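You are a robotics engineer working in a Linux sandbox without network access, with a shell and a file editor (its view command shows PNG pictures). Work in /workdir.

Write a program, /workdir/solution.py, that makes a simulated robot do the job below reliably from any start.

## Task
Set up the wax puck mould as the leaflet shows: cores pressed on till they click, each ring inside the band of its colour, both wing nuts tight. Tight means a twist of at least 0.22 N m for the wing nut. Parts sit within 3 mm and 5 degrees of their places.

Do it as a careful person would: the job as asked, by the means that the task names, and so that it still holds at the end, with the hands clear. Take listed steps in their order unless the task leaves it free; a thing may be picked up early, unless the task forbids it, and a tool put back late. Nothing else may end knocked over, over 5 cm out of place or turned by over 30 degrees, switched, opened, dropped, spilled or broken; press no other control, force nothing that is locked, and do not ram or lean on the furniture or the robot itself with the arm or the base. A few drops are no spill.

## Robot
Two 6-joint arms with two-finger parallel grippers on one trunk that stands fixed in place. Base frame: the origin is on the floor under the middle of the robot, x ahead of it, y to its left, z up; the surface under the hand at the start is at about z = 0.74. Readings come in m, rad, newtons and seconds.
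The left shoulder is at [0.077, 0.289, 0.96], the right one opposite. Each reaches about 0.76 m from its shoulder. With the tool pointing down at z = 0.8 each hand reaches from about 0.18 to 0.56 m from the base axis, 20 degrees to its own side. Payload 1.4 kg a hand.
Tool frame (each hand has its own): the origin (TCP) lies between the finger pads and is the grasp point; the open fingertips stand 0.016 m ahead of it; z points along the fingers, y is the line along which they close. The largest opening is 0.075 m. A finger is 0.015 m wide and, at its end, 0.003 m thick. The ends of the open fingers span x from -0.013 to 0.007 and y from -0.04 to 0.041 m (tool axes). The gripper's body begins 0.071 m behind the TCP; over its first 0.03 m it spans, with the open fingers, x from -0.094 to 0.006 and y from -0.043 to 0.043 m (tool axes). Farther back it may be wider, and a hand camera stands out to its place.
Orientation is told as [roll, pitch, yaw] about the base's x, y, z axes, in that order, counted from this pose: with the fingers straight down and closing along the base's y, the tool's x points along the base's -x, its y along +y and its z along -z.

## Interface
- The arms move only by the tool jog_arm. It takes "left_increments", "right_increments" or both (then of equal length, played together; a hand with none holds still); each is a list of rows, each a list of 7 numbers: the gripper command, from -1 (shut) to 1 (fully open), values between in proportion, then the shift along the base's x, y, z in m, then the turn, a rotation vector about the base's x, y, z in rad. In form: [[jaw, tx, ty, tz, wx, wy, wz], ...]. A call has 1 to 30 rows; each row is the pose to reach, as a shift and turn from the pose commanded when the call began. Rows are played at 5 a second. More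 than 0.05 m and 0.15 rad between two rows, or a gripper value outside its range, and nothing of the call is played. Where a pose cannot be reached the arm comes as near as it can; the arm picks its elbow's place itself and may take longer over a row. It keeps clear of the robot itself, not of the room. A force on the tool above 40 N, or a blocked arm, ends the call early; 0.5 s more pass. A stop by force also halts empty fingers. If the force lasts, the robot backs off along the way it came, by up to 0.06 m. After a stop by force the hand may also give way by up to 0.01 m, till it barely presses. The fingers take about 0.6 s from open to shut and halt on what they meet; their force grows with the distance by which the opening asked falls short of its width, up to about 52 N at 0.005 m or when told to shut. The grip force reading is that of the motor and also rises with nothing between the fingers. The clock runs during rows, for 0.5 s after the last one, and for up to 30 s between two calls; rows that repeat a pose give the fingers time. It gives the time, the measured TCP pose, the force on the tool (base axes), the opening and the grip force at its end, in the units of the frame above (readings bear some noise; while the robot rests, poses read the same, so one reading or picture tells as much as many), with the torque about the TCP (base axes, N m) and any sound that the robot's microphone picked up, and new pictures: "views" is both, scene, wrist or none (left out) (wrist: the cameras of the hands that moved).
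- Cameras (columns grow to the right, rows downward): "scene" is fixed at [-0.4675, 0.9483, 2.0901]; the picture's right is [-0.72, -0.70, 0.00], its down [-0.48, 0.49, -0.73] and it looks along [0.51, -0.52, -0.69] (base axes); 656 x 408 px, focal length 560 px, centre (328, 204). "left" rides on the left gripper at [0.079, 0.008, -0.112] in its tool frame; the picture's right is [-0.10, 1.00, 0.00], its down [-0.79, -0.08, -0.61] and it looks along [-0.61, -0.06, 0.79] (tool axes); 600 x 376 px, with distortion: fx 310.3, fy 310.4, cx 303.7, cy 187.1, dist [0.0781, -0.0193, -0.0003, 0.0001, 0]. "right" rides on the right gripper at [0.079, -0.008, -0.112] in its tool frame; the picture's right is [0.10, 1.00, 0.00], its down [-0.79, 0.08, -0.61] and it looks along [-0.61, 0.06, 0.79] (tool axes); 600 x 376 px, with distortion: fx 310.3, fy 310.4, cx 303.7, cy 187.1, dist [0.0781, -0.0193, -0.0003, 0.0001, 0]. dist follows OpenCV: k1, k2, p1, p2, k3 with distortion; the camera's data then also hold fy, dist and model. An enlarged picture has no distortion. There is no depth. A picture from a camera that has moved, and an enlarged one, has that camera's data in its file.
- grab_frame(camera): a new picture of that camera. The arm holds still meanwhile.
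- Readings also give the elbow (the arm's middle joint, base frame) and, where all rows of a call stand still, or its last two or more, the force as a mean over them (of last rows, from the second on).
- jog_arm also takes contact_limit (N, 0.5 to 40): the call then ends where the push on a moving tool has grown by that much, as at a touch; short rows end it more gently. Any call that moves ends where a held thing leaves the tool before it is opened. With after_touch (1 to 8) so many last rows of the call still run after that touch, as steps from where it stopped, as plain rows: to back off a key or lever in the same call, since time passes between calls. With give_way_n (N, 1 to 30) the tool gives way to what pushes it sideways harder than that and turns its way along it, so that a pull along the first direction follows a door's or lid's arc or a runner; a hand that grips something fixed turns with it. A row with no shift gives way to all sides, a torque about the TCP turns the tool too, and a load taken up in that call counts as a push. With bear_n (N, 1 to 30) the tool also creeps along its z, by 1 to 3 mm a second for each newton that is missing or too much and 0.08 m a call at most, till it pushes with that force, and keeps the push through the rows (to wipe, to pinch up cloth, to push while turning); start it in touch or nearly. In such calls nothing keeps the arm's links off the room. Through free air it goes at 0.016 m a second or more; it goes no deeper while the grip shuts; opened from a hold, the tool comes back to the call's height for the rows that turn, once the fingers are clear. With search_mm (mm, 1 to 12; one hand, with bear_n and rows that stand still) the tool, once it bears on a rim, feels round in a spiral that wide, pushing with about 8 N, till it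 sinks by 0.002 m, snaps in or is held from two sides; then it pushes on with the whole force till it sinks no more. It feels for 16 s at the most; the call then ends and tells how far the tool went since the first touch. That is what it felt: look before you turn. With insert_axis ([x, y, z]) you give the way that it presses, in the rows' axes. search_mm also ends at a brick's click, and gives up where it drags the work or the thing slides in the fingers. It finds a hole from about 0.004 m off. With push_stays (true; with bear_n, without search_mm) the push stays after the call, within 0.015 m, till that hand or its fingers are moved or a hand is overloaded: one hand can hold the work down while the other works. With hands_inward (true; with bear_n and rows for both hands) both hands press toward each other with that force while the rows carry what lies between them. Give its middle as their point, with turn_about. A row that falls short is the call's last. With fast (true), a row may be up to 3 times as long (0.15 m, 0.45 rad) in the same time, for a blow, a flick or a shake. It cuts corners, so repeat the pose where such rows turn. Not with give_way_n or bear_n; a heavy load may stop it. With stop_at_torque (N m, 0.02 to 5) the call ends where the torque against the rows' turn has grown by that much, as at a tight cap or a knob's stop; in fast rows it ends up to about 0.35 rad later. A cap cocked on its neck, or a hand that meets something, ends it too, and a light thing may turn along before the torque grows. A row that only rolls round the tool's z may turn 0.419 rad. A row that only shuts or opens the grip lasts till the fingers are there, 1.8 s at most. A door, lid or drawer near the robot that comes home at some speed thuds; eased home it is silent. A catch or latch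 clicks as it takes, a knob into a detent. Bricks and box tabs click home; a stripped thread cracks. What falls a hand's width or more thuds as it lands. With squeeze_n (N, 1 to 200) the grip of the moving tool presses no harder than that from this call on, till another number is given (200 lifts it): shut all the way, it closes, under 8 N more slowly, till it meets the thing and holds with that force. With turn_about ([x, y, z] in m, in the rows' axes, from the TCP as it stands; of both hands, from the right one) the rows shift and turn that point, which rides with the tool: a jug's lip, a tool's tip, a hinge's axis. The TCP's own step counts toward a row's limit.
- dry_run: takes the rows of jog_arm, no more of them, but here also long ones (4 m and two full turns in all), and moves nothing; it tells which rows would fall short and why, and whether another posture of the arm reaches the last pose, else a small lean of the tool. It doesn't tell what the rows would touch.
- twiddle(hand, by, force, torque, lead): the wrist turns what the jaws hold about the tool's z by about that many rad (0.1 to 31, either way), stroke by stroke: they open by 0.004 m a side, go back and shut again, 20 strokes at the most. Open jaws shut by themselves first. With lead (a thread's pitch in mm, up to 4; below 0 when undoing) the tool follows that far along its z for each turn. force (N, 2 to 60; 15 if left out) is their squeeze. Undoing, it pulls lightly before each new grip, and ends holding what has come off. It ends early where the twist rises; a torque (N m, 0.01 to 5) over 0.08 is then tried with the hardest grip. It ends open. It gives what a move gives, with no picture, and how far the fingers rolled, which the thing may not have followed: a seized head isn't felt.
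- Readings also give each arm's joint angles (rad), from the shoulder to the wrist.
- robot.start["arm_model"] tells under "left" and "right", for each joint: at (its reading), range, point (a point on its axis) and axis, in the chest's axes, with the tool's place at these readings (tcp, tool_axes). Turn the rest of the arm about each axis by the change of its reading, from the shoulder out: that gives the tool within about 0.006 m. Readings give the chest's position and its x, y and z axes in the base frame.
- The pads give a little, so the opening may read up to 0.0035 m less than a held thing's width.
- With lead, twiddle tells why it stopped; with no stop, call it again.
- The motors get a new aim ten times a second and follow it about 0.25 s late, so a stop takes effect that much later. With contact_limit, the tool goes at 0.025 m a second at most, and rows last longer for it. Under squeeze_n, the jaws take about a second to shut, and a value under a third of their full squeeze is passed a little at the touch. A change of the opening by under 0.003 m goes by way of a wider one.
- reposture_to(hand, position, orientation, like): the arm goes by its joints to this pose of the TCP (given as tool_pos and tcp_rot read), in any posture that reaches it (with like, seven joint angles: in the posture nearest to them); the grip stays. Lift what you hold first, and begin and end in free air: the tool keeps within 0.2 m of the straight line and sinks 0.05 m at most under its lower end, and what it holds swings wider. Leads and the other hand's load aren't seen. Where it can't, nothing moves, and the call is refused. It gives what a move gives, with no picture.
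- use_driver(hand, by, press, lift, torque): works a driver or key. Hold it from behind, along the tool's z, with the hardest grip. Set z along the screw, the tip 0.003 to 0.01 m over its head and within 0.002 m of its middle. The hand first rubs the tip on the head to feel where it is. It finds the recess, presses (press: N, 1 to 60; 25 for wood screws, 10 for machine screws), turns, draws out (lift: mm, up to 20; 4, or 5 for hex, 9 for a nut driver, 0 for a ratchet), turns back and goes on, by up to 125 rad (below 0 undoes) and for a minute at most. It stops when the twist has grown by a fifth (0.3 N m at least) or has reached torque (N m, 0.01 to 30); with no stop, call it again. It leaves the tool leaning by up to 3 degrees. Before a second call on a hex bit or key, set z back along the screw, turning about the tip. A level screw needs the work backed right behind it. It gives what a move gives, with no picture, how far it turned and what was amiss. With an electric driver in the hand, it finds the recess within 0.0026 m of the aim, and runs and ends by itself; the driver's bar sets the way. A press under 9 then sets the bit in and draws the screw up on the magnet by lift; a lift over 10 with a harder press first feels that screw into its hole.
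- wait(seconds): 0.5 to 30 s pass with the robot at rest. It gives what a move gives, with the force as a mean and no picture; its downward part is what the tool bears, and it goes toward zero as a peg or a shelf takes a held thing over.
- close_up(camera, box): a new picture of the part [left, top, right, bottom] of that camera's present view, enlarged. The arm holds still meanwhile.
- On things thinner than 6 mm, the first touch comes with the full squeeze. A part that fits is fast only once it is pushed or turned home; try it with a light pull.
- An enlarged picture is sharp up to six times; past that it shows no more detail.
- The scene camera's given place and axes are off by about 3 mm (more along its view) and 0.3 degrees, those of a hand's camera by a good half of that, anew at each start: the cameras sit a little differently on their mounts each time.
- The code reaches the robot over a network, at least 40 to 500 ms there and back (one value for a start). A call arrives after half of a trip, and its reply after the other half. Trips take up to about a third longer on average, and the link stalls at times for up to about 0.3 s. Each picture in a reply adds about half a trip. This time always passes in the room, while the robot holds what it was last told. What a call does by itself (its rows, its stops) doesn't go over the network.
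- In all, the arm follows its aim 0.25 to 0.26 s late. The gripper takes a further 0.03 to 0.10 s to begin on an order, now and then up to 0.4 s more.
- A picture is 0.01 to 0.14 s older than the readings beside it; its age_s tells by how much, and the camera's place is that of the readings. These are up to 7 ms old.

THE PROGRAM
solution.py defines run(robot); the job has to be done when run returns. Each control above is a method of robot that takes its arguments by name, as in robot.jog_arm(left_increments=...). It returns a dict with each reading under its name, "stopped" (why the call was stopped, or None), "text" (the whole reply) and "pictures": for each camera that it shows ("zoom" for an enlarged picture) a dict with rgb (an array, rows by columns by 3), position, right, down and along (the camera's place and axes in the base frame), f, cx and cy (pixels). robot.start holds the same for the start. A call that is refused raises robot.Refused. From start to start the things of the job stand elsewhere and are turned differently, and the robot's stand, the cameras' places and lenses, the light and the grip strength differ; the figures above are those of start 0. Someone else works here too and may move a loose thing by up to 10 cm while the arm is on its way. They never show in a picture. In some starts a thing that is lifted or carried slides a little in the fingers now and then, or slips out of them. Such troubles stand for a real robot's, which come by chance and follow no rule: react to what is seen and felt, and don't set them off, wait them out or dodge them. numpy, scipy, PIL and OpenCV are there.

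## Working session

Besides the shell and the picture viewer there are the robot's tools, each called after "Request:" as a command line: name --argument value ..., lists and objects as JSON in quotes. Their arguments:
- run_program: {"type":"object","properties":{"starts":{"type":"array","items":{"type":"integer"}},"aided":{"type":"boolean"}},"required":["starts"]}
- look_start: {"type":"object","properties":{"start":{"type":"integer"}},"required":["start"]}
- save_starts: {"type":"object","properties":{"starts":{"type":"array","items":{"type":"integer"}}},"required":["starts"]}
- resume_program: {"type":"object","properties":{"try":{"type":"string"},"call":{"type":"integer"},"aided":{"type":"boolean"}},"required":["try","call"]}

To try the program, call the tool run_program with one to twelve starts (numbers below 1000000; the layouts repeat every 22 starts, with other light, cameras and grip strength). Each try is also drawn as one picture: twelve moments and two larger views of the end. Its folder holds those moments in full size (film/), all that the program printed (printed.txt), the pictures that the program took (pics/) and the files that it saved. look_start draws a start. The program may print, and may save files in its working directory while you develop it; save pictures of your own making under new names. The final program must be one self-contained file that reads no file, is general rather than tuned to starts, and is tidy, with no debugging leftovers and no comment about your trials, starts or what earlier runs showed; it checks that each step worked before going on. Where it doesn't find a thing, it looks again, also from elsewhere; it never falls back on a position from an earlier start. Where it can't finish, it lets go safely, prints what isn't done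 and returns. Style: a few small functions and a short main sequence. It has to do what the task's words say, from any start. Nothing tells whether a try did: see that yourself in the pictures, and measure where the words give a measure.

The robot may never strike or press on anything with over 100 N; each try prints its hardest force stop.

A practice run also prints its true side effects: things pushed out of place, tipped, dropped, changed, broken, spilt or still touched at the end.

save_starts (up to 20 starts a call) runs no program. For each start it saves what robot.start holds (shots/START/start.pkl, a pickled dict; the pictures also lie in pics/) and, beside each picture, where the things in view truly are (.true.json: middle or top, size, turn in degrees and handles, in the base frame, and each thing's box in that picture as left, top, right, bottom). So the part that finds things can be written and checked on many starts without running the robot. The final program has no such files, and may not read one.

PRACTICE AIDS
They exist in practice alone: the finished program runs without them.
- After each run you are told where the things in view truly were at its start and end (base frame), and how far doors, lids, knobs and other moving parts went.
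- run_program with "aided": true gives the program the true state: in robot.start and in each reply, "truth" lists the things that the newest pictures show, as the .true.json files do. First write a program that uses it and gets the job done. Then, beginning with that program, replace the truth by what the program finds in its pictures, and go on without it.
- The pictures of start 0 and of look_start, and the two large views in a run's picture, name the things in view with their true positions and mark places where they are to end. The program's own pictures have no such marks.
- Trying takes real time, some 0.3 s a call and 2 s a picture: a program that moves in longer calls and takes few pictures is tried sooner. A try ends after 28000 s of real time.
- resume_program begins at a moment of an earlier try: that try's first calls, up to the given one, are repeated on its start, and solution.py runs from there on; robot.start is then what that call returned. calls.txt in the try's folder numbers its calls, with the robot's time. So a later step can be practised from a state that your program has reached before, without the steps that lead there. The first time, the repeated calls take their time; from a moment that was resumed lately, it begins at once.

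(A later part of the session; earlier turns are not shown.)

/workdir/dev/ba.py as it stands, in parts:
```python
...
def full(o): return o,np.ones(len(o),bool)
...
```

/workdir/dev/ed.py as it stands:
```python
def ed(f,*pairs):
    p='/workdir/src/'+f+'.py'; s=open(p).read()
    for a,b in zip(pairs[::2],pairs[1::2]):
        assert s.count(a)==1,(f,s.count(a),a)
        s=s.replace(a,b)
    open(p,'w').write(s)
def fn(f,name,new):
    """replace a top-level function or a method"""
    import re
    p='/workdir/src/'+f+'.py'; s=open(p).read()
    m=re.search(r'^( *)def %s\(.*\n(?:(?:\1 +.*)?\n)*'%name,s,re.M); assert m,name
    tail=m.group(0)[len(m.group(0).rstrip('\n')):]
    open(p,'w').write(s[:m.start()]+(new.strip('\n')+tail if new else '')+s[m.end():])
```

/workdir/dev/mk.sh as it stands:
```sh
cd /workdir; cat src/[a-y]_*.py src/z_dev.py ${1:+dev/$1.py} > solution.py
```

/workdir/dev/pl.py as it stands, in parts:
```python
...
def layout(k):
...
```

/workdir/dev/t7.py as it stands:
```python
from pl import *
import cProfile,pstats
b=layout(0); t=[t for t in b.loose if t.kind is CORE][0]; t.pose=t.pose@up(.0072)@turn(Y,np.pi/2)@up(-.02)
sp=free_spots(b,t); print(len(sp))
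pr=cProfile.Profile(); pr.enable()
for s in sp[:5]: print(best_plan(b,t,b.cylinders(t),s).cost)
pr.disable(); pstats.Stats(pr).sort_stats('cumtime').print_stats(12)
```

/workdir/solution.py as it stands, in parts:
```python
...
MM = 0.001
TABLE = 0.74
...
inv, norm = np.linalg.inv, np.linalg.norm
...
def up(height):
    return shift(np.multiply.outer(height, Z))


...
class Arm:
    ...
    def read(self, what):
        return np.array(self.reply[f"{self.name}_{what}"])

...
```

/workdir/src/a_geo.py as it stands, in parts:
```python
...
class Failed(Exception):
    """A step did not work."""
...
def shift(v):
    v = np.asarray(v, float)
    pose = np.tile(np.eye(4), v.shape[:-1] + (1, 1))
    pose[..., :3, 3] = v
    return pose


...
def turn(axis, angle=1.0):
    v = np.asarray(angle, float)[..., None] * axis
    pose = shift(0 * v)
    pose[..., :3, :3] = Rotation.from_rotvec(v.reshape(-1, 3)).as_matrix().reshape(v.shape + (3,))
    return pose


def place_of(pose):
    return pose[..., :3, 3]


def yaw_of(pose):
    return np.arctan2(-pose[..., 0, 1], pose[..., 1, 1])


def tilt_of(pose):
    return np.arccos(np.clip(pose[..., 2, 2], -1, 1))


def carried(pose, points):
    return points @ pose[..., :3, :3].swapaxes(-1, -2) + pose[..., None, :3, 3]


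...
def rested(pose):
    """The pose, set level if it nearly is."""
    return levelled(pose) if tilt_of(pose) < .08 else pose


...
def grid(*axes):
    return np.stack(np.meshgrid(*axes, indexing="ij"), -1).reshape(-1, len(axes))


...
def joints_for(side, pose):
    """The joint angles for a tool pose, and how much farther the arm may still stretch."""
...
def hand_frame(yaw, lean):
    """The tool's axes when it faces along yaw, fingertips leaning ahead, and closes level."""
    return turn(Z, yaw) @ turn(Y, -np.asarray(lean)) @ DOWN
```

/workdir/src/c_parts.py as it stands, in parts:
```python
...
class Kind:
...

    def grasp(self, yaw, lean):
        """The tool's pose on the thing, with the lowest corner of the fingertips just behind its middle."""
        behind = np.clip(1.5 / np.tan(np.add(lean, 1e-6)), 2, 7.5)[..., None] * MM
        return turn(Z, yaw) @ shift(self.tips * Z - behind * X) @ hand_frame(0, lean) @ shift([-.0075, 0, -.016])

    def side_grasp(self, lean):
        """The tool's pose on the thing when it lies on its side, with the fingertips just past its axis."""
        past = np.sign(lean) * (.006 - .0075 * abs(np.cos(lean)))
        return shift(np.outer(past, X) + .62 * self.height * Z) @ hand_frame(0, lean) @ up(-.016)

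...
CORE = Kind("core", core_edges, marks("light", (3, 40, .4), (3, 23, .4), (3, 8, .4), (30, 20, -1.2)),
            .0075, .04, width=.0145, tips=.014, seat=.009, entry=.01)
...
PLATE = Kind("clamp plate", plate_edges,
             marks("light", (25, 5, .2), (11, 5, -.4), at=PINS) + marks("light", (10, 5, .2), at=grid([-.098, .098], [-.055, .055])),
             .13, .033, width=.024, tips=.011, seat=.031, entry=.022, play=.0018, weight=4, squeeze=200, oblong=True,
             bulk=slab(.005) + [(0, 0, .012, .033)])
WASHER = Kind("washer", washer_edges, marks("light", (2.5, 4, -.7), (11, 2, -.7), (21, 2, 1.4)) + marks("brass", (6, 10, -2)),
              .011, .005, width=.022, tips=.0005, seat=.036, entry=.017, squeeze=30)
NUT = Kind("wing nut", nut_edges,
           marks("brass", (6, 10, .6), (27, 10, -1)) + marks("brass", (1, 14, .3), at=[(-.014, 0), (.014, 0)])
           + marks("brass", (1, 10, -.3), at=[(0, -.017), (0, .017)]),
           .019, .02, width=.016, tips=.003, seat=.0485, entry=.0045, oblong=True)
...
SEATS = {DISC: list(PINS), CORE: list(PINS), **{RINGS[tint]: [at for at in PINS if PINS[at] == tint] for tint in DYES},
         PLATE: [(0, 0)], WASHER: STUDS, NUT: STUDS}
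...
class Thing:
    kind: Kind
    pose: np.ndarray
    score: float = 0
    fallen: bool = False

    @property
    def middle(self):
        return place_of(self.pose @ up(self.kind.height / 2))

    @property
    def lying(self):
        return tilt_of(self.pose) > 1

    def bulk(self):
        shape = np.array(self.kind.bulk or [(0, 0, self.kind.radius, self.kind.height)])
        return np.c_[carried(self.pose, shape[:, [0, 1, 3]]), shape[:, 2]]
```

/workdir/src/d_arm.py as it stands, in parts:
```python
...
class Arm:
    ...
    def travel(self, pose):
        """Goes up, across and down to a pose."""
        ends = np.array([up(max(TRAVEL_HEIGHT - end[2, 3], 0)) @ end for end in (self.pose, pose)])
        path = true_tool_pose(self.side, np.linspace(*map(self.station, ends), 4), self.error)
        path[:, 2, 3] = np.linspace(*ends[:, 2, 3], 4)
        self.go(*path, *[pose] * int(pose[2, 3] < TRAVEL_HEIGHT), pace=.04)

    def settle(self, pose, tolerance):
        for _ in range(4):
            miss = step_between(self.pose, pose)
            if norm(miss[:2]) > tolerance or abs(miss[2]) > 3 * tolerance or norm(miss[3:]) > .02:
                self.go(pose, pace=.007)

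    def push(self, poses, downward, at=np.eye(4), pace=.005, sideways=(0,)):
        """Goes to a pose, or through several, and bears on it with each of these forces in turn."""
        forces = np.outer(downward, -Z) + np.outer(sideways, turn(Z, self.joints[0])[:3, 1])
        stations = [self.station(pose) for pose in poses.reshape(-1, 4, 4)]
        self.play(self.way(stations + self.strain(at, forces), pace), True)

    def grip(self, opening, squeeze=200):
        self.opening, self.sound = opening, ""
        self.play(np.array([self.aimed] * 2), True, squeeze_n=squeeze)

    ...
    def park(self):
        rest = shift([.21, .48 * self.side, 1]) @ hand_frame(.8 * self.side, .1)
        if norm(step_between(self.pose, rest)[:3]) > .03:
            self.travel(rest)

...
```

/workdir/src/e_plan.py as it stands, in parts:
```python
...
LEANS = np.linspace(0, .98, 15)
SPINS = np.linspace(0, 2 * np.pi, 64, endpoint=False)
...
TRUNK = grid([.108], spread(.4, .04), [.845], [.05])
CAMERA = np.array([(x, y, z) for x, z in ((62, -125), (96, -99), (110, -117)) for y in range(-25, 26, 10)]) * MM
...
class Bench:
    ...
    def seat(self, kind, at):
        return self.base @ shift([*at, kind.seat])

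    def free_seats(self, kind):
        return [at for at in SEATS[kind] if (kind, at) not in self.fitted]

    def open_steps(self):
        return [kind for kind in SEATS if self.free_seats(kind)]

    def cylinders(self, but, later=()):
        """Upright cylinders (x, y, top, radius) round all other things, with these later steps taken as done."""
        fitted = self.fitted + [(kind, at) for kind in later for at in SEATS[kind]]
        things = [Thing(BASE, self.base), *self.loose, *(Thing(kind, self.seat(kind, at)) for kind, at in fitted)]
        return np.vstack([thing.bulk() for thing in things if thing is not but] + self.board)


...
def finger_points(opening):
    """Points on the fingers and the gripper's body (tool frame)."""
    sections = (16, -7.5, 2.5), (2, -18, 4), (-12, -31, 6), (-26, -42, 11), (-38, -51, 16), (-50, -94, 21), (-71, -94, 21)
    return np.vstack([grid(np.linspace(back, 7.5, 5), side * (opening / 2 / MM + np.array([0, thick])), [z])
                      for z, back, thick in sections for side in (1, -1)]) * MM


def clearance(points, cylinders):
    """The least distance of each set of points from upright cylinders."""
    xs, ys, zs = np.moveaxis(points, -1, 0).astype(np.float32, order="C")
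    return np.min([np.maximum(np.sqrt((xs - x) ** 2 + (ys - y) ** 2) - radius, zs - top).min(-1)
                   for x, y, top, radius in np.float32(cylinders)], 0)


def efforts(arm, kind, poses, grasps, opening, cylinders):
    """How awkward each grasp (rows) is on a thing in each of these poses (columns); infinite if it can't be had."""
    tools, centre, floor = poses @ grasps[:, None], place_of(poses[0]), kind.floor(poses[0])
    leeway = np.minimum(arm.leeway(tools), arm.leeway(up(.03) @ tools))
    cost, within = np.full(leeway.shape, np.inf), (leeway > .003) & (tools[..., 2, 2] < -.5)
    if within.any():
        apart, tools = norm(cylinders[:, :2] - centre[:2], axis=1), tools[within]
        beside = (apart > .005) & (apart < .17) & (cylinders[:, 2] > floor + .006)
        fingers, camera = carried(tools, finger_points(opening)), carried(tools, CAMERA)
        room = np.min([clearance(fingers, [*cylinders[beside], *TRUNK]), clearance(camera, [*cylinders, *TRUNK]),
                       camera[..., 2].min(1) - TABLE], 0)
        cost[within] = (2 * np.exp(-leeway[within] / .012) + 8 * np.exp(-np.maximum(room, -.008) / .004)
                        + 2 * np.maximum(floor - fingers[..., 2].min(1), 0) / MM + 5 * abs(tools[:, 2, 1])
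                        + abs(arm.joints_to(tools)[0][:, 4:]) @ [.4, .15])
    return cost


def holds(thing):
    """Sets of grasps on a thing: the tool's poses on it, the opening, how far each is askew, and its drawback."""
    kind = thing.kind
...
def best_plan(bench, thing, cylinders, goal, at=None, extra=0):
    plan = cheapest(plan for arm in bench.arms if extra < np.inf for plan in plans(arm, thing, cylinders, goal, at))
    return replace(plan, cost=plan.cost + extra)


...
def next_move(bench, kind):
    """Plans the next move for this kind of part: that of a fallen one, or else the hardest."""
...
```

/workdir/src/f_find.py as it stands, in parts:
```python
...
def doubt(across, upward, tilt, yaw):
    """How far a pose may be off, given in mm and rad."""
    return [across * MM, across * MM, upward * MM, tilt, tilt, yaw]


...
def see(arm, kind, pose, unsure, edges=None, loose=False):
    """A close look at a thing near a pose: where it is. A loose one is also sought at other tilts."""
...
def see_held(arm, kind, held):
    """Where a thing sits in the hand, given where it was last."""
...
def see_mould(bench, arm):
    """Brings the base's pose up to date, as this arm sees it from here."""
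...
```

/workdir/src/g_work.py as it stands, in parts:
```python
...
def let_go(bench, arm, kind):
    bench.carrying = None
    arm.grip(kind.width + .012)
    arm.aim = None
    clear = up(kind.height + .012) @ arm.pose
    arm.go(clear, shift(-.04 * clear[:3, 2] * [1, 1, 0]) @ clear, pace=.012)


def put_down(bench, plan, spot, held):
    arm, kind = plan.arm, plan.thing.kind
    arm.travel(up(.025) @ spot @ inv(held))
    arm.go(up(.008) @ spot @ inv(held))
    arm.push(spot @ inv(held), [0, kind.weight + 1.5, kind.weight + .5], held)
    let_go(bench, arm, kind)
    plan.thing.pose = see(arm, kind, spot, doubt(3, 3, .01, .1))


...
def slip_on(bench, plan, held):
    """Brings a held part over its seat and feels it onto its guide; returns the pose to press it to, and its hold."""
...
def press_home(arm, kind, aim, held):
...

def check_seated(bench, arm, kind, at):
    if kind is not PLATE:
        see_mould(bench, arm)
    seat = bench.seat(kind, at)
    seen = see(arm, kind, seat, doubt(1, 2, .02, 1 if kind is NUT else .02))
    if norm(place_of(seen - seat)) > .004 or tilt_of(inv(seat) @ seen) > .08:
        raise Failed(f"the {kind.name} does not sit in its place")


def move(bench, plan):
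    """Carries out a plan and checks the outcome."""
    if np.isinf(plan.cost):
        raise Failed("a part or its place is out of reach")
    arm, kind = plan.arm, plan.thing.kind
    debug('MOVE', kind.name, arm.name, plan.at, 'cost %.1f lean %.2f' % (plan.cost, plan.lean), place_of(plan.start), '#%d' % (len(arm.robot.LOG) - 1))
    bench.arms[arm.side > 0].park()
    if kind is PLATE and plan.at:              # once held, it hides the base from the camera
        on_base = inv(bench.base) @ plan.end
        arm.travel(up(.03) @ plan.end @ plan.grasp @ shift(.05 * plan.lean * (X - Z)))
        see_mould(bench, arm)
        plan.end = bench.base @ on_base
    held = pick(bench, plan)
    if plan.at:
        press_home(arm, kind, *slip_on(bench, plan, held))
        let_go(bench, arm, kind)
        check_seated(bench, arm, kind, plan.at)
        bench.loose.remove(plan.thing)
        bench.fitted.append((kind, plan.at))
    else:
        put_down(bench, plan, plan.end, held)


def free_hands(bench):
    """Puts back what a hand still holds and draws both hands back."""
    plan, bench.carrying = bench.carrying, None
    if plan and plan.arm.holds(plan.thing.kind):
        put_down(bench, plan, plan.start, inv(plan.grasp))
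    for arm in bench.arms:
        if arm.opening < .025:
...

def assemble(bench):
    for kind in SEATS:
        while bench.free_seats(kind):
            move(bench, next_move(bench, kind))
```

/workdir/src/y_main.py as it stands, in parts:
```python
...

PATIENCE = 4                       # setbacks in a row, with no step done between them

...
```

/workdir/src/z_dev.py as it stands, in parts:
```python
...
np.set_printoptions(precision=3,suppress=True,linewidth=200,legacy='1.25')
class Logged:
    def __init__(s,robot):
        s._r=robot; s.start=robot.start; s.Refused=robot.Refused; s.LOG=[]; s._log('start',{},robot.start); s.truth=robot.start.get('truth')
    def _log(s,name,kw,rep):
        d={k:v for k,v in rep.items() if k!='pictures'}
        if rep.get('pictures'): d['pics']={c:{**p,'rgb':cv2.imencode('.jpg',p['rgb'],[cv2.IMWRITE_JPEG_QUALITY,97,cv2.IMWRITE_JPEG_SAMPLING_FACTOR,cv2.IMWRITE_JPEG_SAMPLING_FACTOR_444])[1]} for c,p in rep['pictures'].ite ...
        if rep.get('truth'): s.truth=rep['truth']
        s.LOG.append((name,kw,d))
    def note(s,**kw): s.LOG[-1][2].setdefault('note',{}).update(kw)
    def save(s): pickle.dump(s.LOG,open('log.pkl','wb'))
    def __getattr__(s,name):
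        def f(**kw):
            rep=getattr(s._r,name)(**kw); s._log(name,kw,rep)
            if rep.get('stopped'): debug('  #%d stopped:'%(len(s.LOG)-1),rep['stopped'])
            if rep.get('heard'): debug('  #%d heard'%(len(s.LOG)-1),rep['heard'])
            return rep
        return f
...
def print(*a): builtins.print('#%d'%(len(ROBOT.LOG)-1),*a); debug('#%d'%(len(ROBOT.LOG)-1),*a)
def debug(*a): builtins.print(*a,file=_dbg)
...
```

```bash
cd /workdir/dev && python3 - <<'E'
from ed import *
fn('e_plan','efforts','''
def efforts(arm, kind, poses, grasps, opening, cylinders):
    """How awkward each grasp (rows) is on a thing in each of these poses (columns); infinite out of reach."""
    tools, floor = poses @ grasps[:, None], kind.floor(poses[0])
    joints, slack = joints_for(arm.side, tools)
    likely = (slack > -.04) & (abs(joints[..., 5]) < 2.2) & (tools[..., 2, 2] < -.5) & (abs(tools[..., 2, 1]) < .5)
    cost, tools = np.full(likely.shape, np.inf), tools[likely]
    if likely.any():
        leeway = np.minimum(arm.leeway(tools), arm.leeway(up(.03) @ tools))
        apart = norm(cylinders[:, :2] - poses[0, :2, 3], axis=1)
        beside = (apart > .005) & (apart < .17) & (cylinders[:, 2] > floor + .006)
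        fingers, camera = carried(tools, finger_points(opening)), carried(tools, CAMERA)
        room = np.min([clearance(fingers, [*cylinders[beside], *TRUNK]), clearance(camera, [*cylinders, *TRUNK]),
                       camera[..., 2].min(1) - TABLE, fingers[:, -40:, 2].min(1) - TABLE], 0)
        cost[likely] = (np.where(leeway > .003, 2 * np.exp(-leeway / .012), np.inf) + abs(joints[likely, 4:]) @ [.4, .15]
                        + 8 * np.exp(-np.maximum(room, -.008) / .004) + 5 * abs(tools[:, 2, 1])
                        + 2 * np.maximum(floor - fingers[..., 2].min(1), 0) / MM)
    return cost
''')
fn('g_work','pick','''
def approach(plan):
    """Brings the open hand over a thing and looks where it is; tells whether it lies as the plan expects."""
    arm, thing = plan.arm, plan.thing
    arm.opening = plan.opening
    arm.travel(up(thing.kind.overlap + .022) @ plan.start @ plan.grasp)
    thing.pose = rested(see(arm, thing.kind, plan.start, doubt(5, 4, .01, .1), loose=True))
    return tilt_of(inv(plan.start) @ thing.pose) < .12


def pick(bench, plan):
    """Grips a thing and lifts it; returns where it sits in the hand."""
    arm, kind, pose = plan.arm, plan.thing.kind, plan.thing.pose
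    arm.settle(up(kind.overlap + .005) @ pose @ plan.grasp, 2 * MM)
    for _ in range(3):
        arm.settle(up(.003) @ pose @ plan.grasp, MM)
        arm.push(pose @ plan.grasp, [0, 1.5 * (kind is WASHER)])
        seen = see(arm, kind, pose, doubt(1, 1, .005, .03))
        pose, held = rested(seen), inv(arm.pose) @ seen
        debug('  grasp miss', place_of(plan.grasp @ held) * 1000)
        if (abs(place_of(plan.grasp @ held)) < [.0015, .003, max(.002, kind.tips / 3)]).all():
            break
    arm.grip(0, kind.squeeze)
    bench.carrying, held[1, 3] = plan, 0
    held = see_held(arm, kind, held)
    arm.push(up([0, .03]) @ pose @ plan.grasp, [-kind.weight], held, .01)
    arm.aim = None
    return held
''')
fn('g_work','check_seated','''
def check_seated(bench, arm, thing, at):
    """Looks whether a part sits in its place, and if so counts it as fitted."""
    kind = thing.kind
    if kind is not PLATE:
        see_mould(bench, arm)
    off = inv(bench.seat(kind, at)) @ see(arm, kind, thing.pose, doubt(1.5, 2, .02, 1 if kind is NUT else .02))
    debug('  seated', place_of(off) * 1000, round(tilt_of(off), 3))
    if max(norm(off[:2, 3]), off[2, 3]) > .004 or tilt_of(off) > .08:
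        raise Failed(f"the {kind.name} does not sit in its place")
    bench.loose.remove(thing)
    bench.fitted.append((kind, at))
''')
fn('g_work','move','''
def move(bench, plan):
    """Carries out a plan and checks the outcome. If the thing lies otherwise than planned for, that is only noted."""
    if np.isinf(plan.cost):
        raise Failed("a part or its place is out of reach")
    arm, thing, kind = plan.arm, plan.thing, plan.thing.kind
    debug('MOVE', kind.name, arm.name, plan.at, 'cost %.1f lean %.2f' % (plan.cost, plan.lean), place_of(plan.start), '#%d' % (len(arm.robot.LOG) - 1))
    bench.arms[arm.side > 0].park()
    if kind is PLATE and plan.at and not thing.fallen:              # once held, it hides the base from the camera
        on_base = inv(bench.base) @ plan.end
        arm.travel(up(.03) @ plan.end @ plan.grasp @ shift(.05 * plan.lean * (X - Z)))
        see_mould(bench, arm)
        plan.end = bench.base @ on_base
    if not approach(plan):
        return
    for at in bench.free_seats(kind):
        if kind is not CORE and norm(place_of(thing.pose - bench.seat(kind, at))[:2]) < .008:
            with suppress(Failed):
                return check_seated(bench, arm, thing, at)
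    held = pick(bench, plan)
    if not plan.at:
        return put_down(bench, plan, plan.end, held)
    aim, held = slip_on(bench, plan, held)
    bench.carrying = None
    press_home(arm, kind, aim, held)
    let_go(bench, arm, kind)
    thing.pose = bench.seat(kind, plan.at)
    check_seated(bench, arm, thing, plan.at)
''')
fn('g_work','assemble','''
def assemble(bench):
    for _ in range(60):
        if not bench.open_steps():
            return
        move(bench, next_move(bench, bench.open_steps()[0]))
    raise Failed("the parts keep lying otherwise than they look")
''')
ed('g_work','    plan.thing.pose = see(arm, kind, spot, doubt(3, 3, .01, .1))','    plan.thing.pose = rested(see(arm, kind, spot, doubt(3, 3, .01, .1), loose=True))')
ed('c_parts','''    def grasp(self''','''    @property
    def overlap(self):
        """How far the fingers go down beside it."""
        return max(self.height - self.tips, .012)

    def grasp(self''')
ed('y_main','PATIENCE = 4 ','PATIENCE = 7 ')
ed('z_dev','''        def f(**kw):
''','''        def f(**kw):
            if time.time()-T0>LIMIT*60 or len(s.LOG)>1600: raise RuntimeError('dev guard')
''','class Logged:','T0=time.time(); LIMIT=55\nclass Logged:')
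E
timeout 100 python3 t7.py | cut -c1-140 | head -8; cat > t8.py <<'E'
from pl import *
b=layout(5); print(place_of(b.base),np.degrees(yaw_of(b.base)))
for t in b.loose:
    if 'ring' in t.kind.name:
        later = list(SEATS)[:list(SEATS).index(t.kind)]
        print(t.kind.name,place_of(t.pose)*1000,[ (round(p.cost,1),p.arm and round(np.degrees(p.lean))) for p in (best_plan(b, t, b.cylinders(t, steps), t.pose) for steps in ((), later))])
E
for d in 0 .01 .02; do DX=$d python3 t8.py; done
```

```text
150
1.928187786938328
1.9588136929028348
1.9454218825494087
2.075149325284989
1.9722210895330212
         118994 function calls (118979 primitive calls) in 0.425 seconds

[0.55 0.   0.75] -89.99999999999999
orange ring [675. 292. 740.] [(np.float64(1.6), 36), (np.float64(1.6), 36)]
teal ring [694.  28. 740.] [(np.float64(9.1), 52), (np.float64(15.6), 52)]
teal ring [389. -25. 740.] [(np.float64(0.1), 0), (np.float64(0.1), 0)]
orange ring [372. 207. 740.] [(np.float64(0.0), 0), (np.float64(0.0), 0)]
[0.56 0.   0.75] -89.99999999999999
orange ring [685. 292. 740.] [(np.float64(1.9), 40), (np.float64(1.9), 40)]
teal ring [704.  28. 740.] [(np.float64(44.2), 56), (np.float64(44.2), 56)]
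teal ring [399. -25. 740.] [(np.float64(0.1), 4), (np.float64(0.1), 4)]
orange ring [382. 207. 740.] [(np.float64(0.0), 0), (np.float64(0.0), 0)]
[0.57 0.   0.75] -89.99999999999999
orange ring [695. 292. 740.] [(np.float64(2.4), 40), (np.float64(2.4), 40)]
teal ring [714.  28. 740.] [(np.float64(62.5), 56), (np.float64(62.5), 56)]
teal ring [409. -25. 740.] [(np.float64(0.1), 4), (np.float64(0.2), 4)]
orange ring [392. 207. 740.] [(np.float64(0.0), 0), (np.float64(0.0), 0)]
```

```bash
cd /workdir/dev && python3 - <<'E'
from ed import *
fn('e_plan','holds','''
def holds(thing):
    """Sets of grasps on a thing: the tool's poses on it, the opening, how far each is askew, and its drawback."""
    kind = thing.kind
    if thing.lying:
        lean, rise = grid(np.outer([1, -1], np.r_[LEANS[9:], 1.25, 1.57, 1.9, 2.2]).ravel(), [-.012, 0, .008]).T
        yield up(rise) @ kind.side_grasp(lean), kind.width + .01, 0 * lean, 100 * abs(rise)
        return
    square = SPINS[:32] if kind is PLATE else [0], kind.width + .014
    for yaws, opening in [square] + [([-1, -.7, -.35, .35, .7, 1], .05)] * (kind is NUT):
        ways = grid(yaws, LEANS, [0, .009] if kind.height > .03 else [0], [0, 1])
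        yaw, lean, rise, short = ways[(ways[:, 3] == 0) | (ways[:, 1] > .7) & (kind is not PLATE)].T
        askew = yaw * (kind is NUT)                 # a nut that is gripped askew turns square in the jaws
        drawback = lean + 2 * lean ** 4 + 100 * rise + 3 * short + 1.5 * np.sqrt(abs(askew))
        yield up(rise) @ kind.grasp(yaw, lean, .2 * kind.width * short), opening, askew, drawback
''')
fn('c_parts','grasp','''
    def grasp(self, yaw, lean, short):
        """The tool's pose on the thing, with the lowest corner of the fingertips just behind its middle, or short of that."""
        behind = (np.clip(1.5 / np.tan(lean + 1e-6), 2, 7.5) * MM + short)[:, None]
        return turn(Z, yaw) @ shift(self.tips * Z - behind * X) @ hand_frame(0, lean) @ shift([-.0075, 0, -.016])
''')
E
for d in 0 .01 .02; do DX=$d python3 t8.py | sed -n 3p; done;  time DX=.015 python3 pl.py 5 11 19 1
```

```text
teal ring [694.  28. 740.] [(np.float64(9.1), 52), (np.float64(14.3), 56)]
teal ring [704.  28. 740.] [(np.float64(14.2), 52), (np.float64(17.6), 52)]
teal ring [714.  28. 740.] [(np.float64(28.7), 52), (np.float64(28.7), 52)]
5 (13s): teL 14.1/56
11 (30s): diL 12.2/56 diR 5.6/52 coR 5.4/56 coR 3.5/52 orR 5.7/52 teL*STAGE 7.0/48 teR 6.1/56
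19 (17s): diR 2.5/44 coR 3.5/48 orL 3.7/52 teR 9.5/52 teL*STAGE 4.0/32 clR 2.5/44
1 (11s): clR 4.2/52
real	0m42.998s
user	1m11.783s
sys	0m1.834s
```

```bash
cd /workdir && sh dev/mk.sh && python3 -m pyflakes solution.py 2>&1 | head; python3 -c "import ast;ast.parse(open('solution.py').read())"; df -h . | tail -1
```

```text
python3.13: No module named pyflakes
/dev/vda        252G  3.9G   78G   5% /
```

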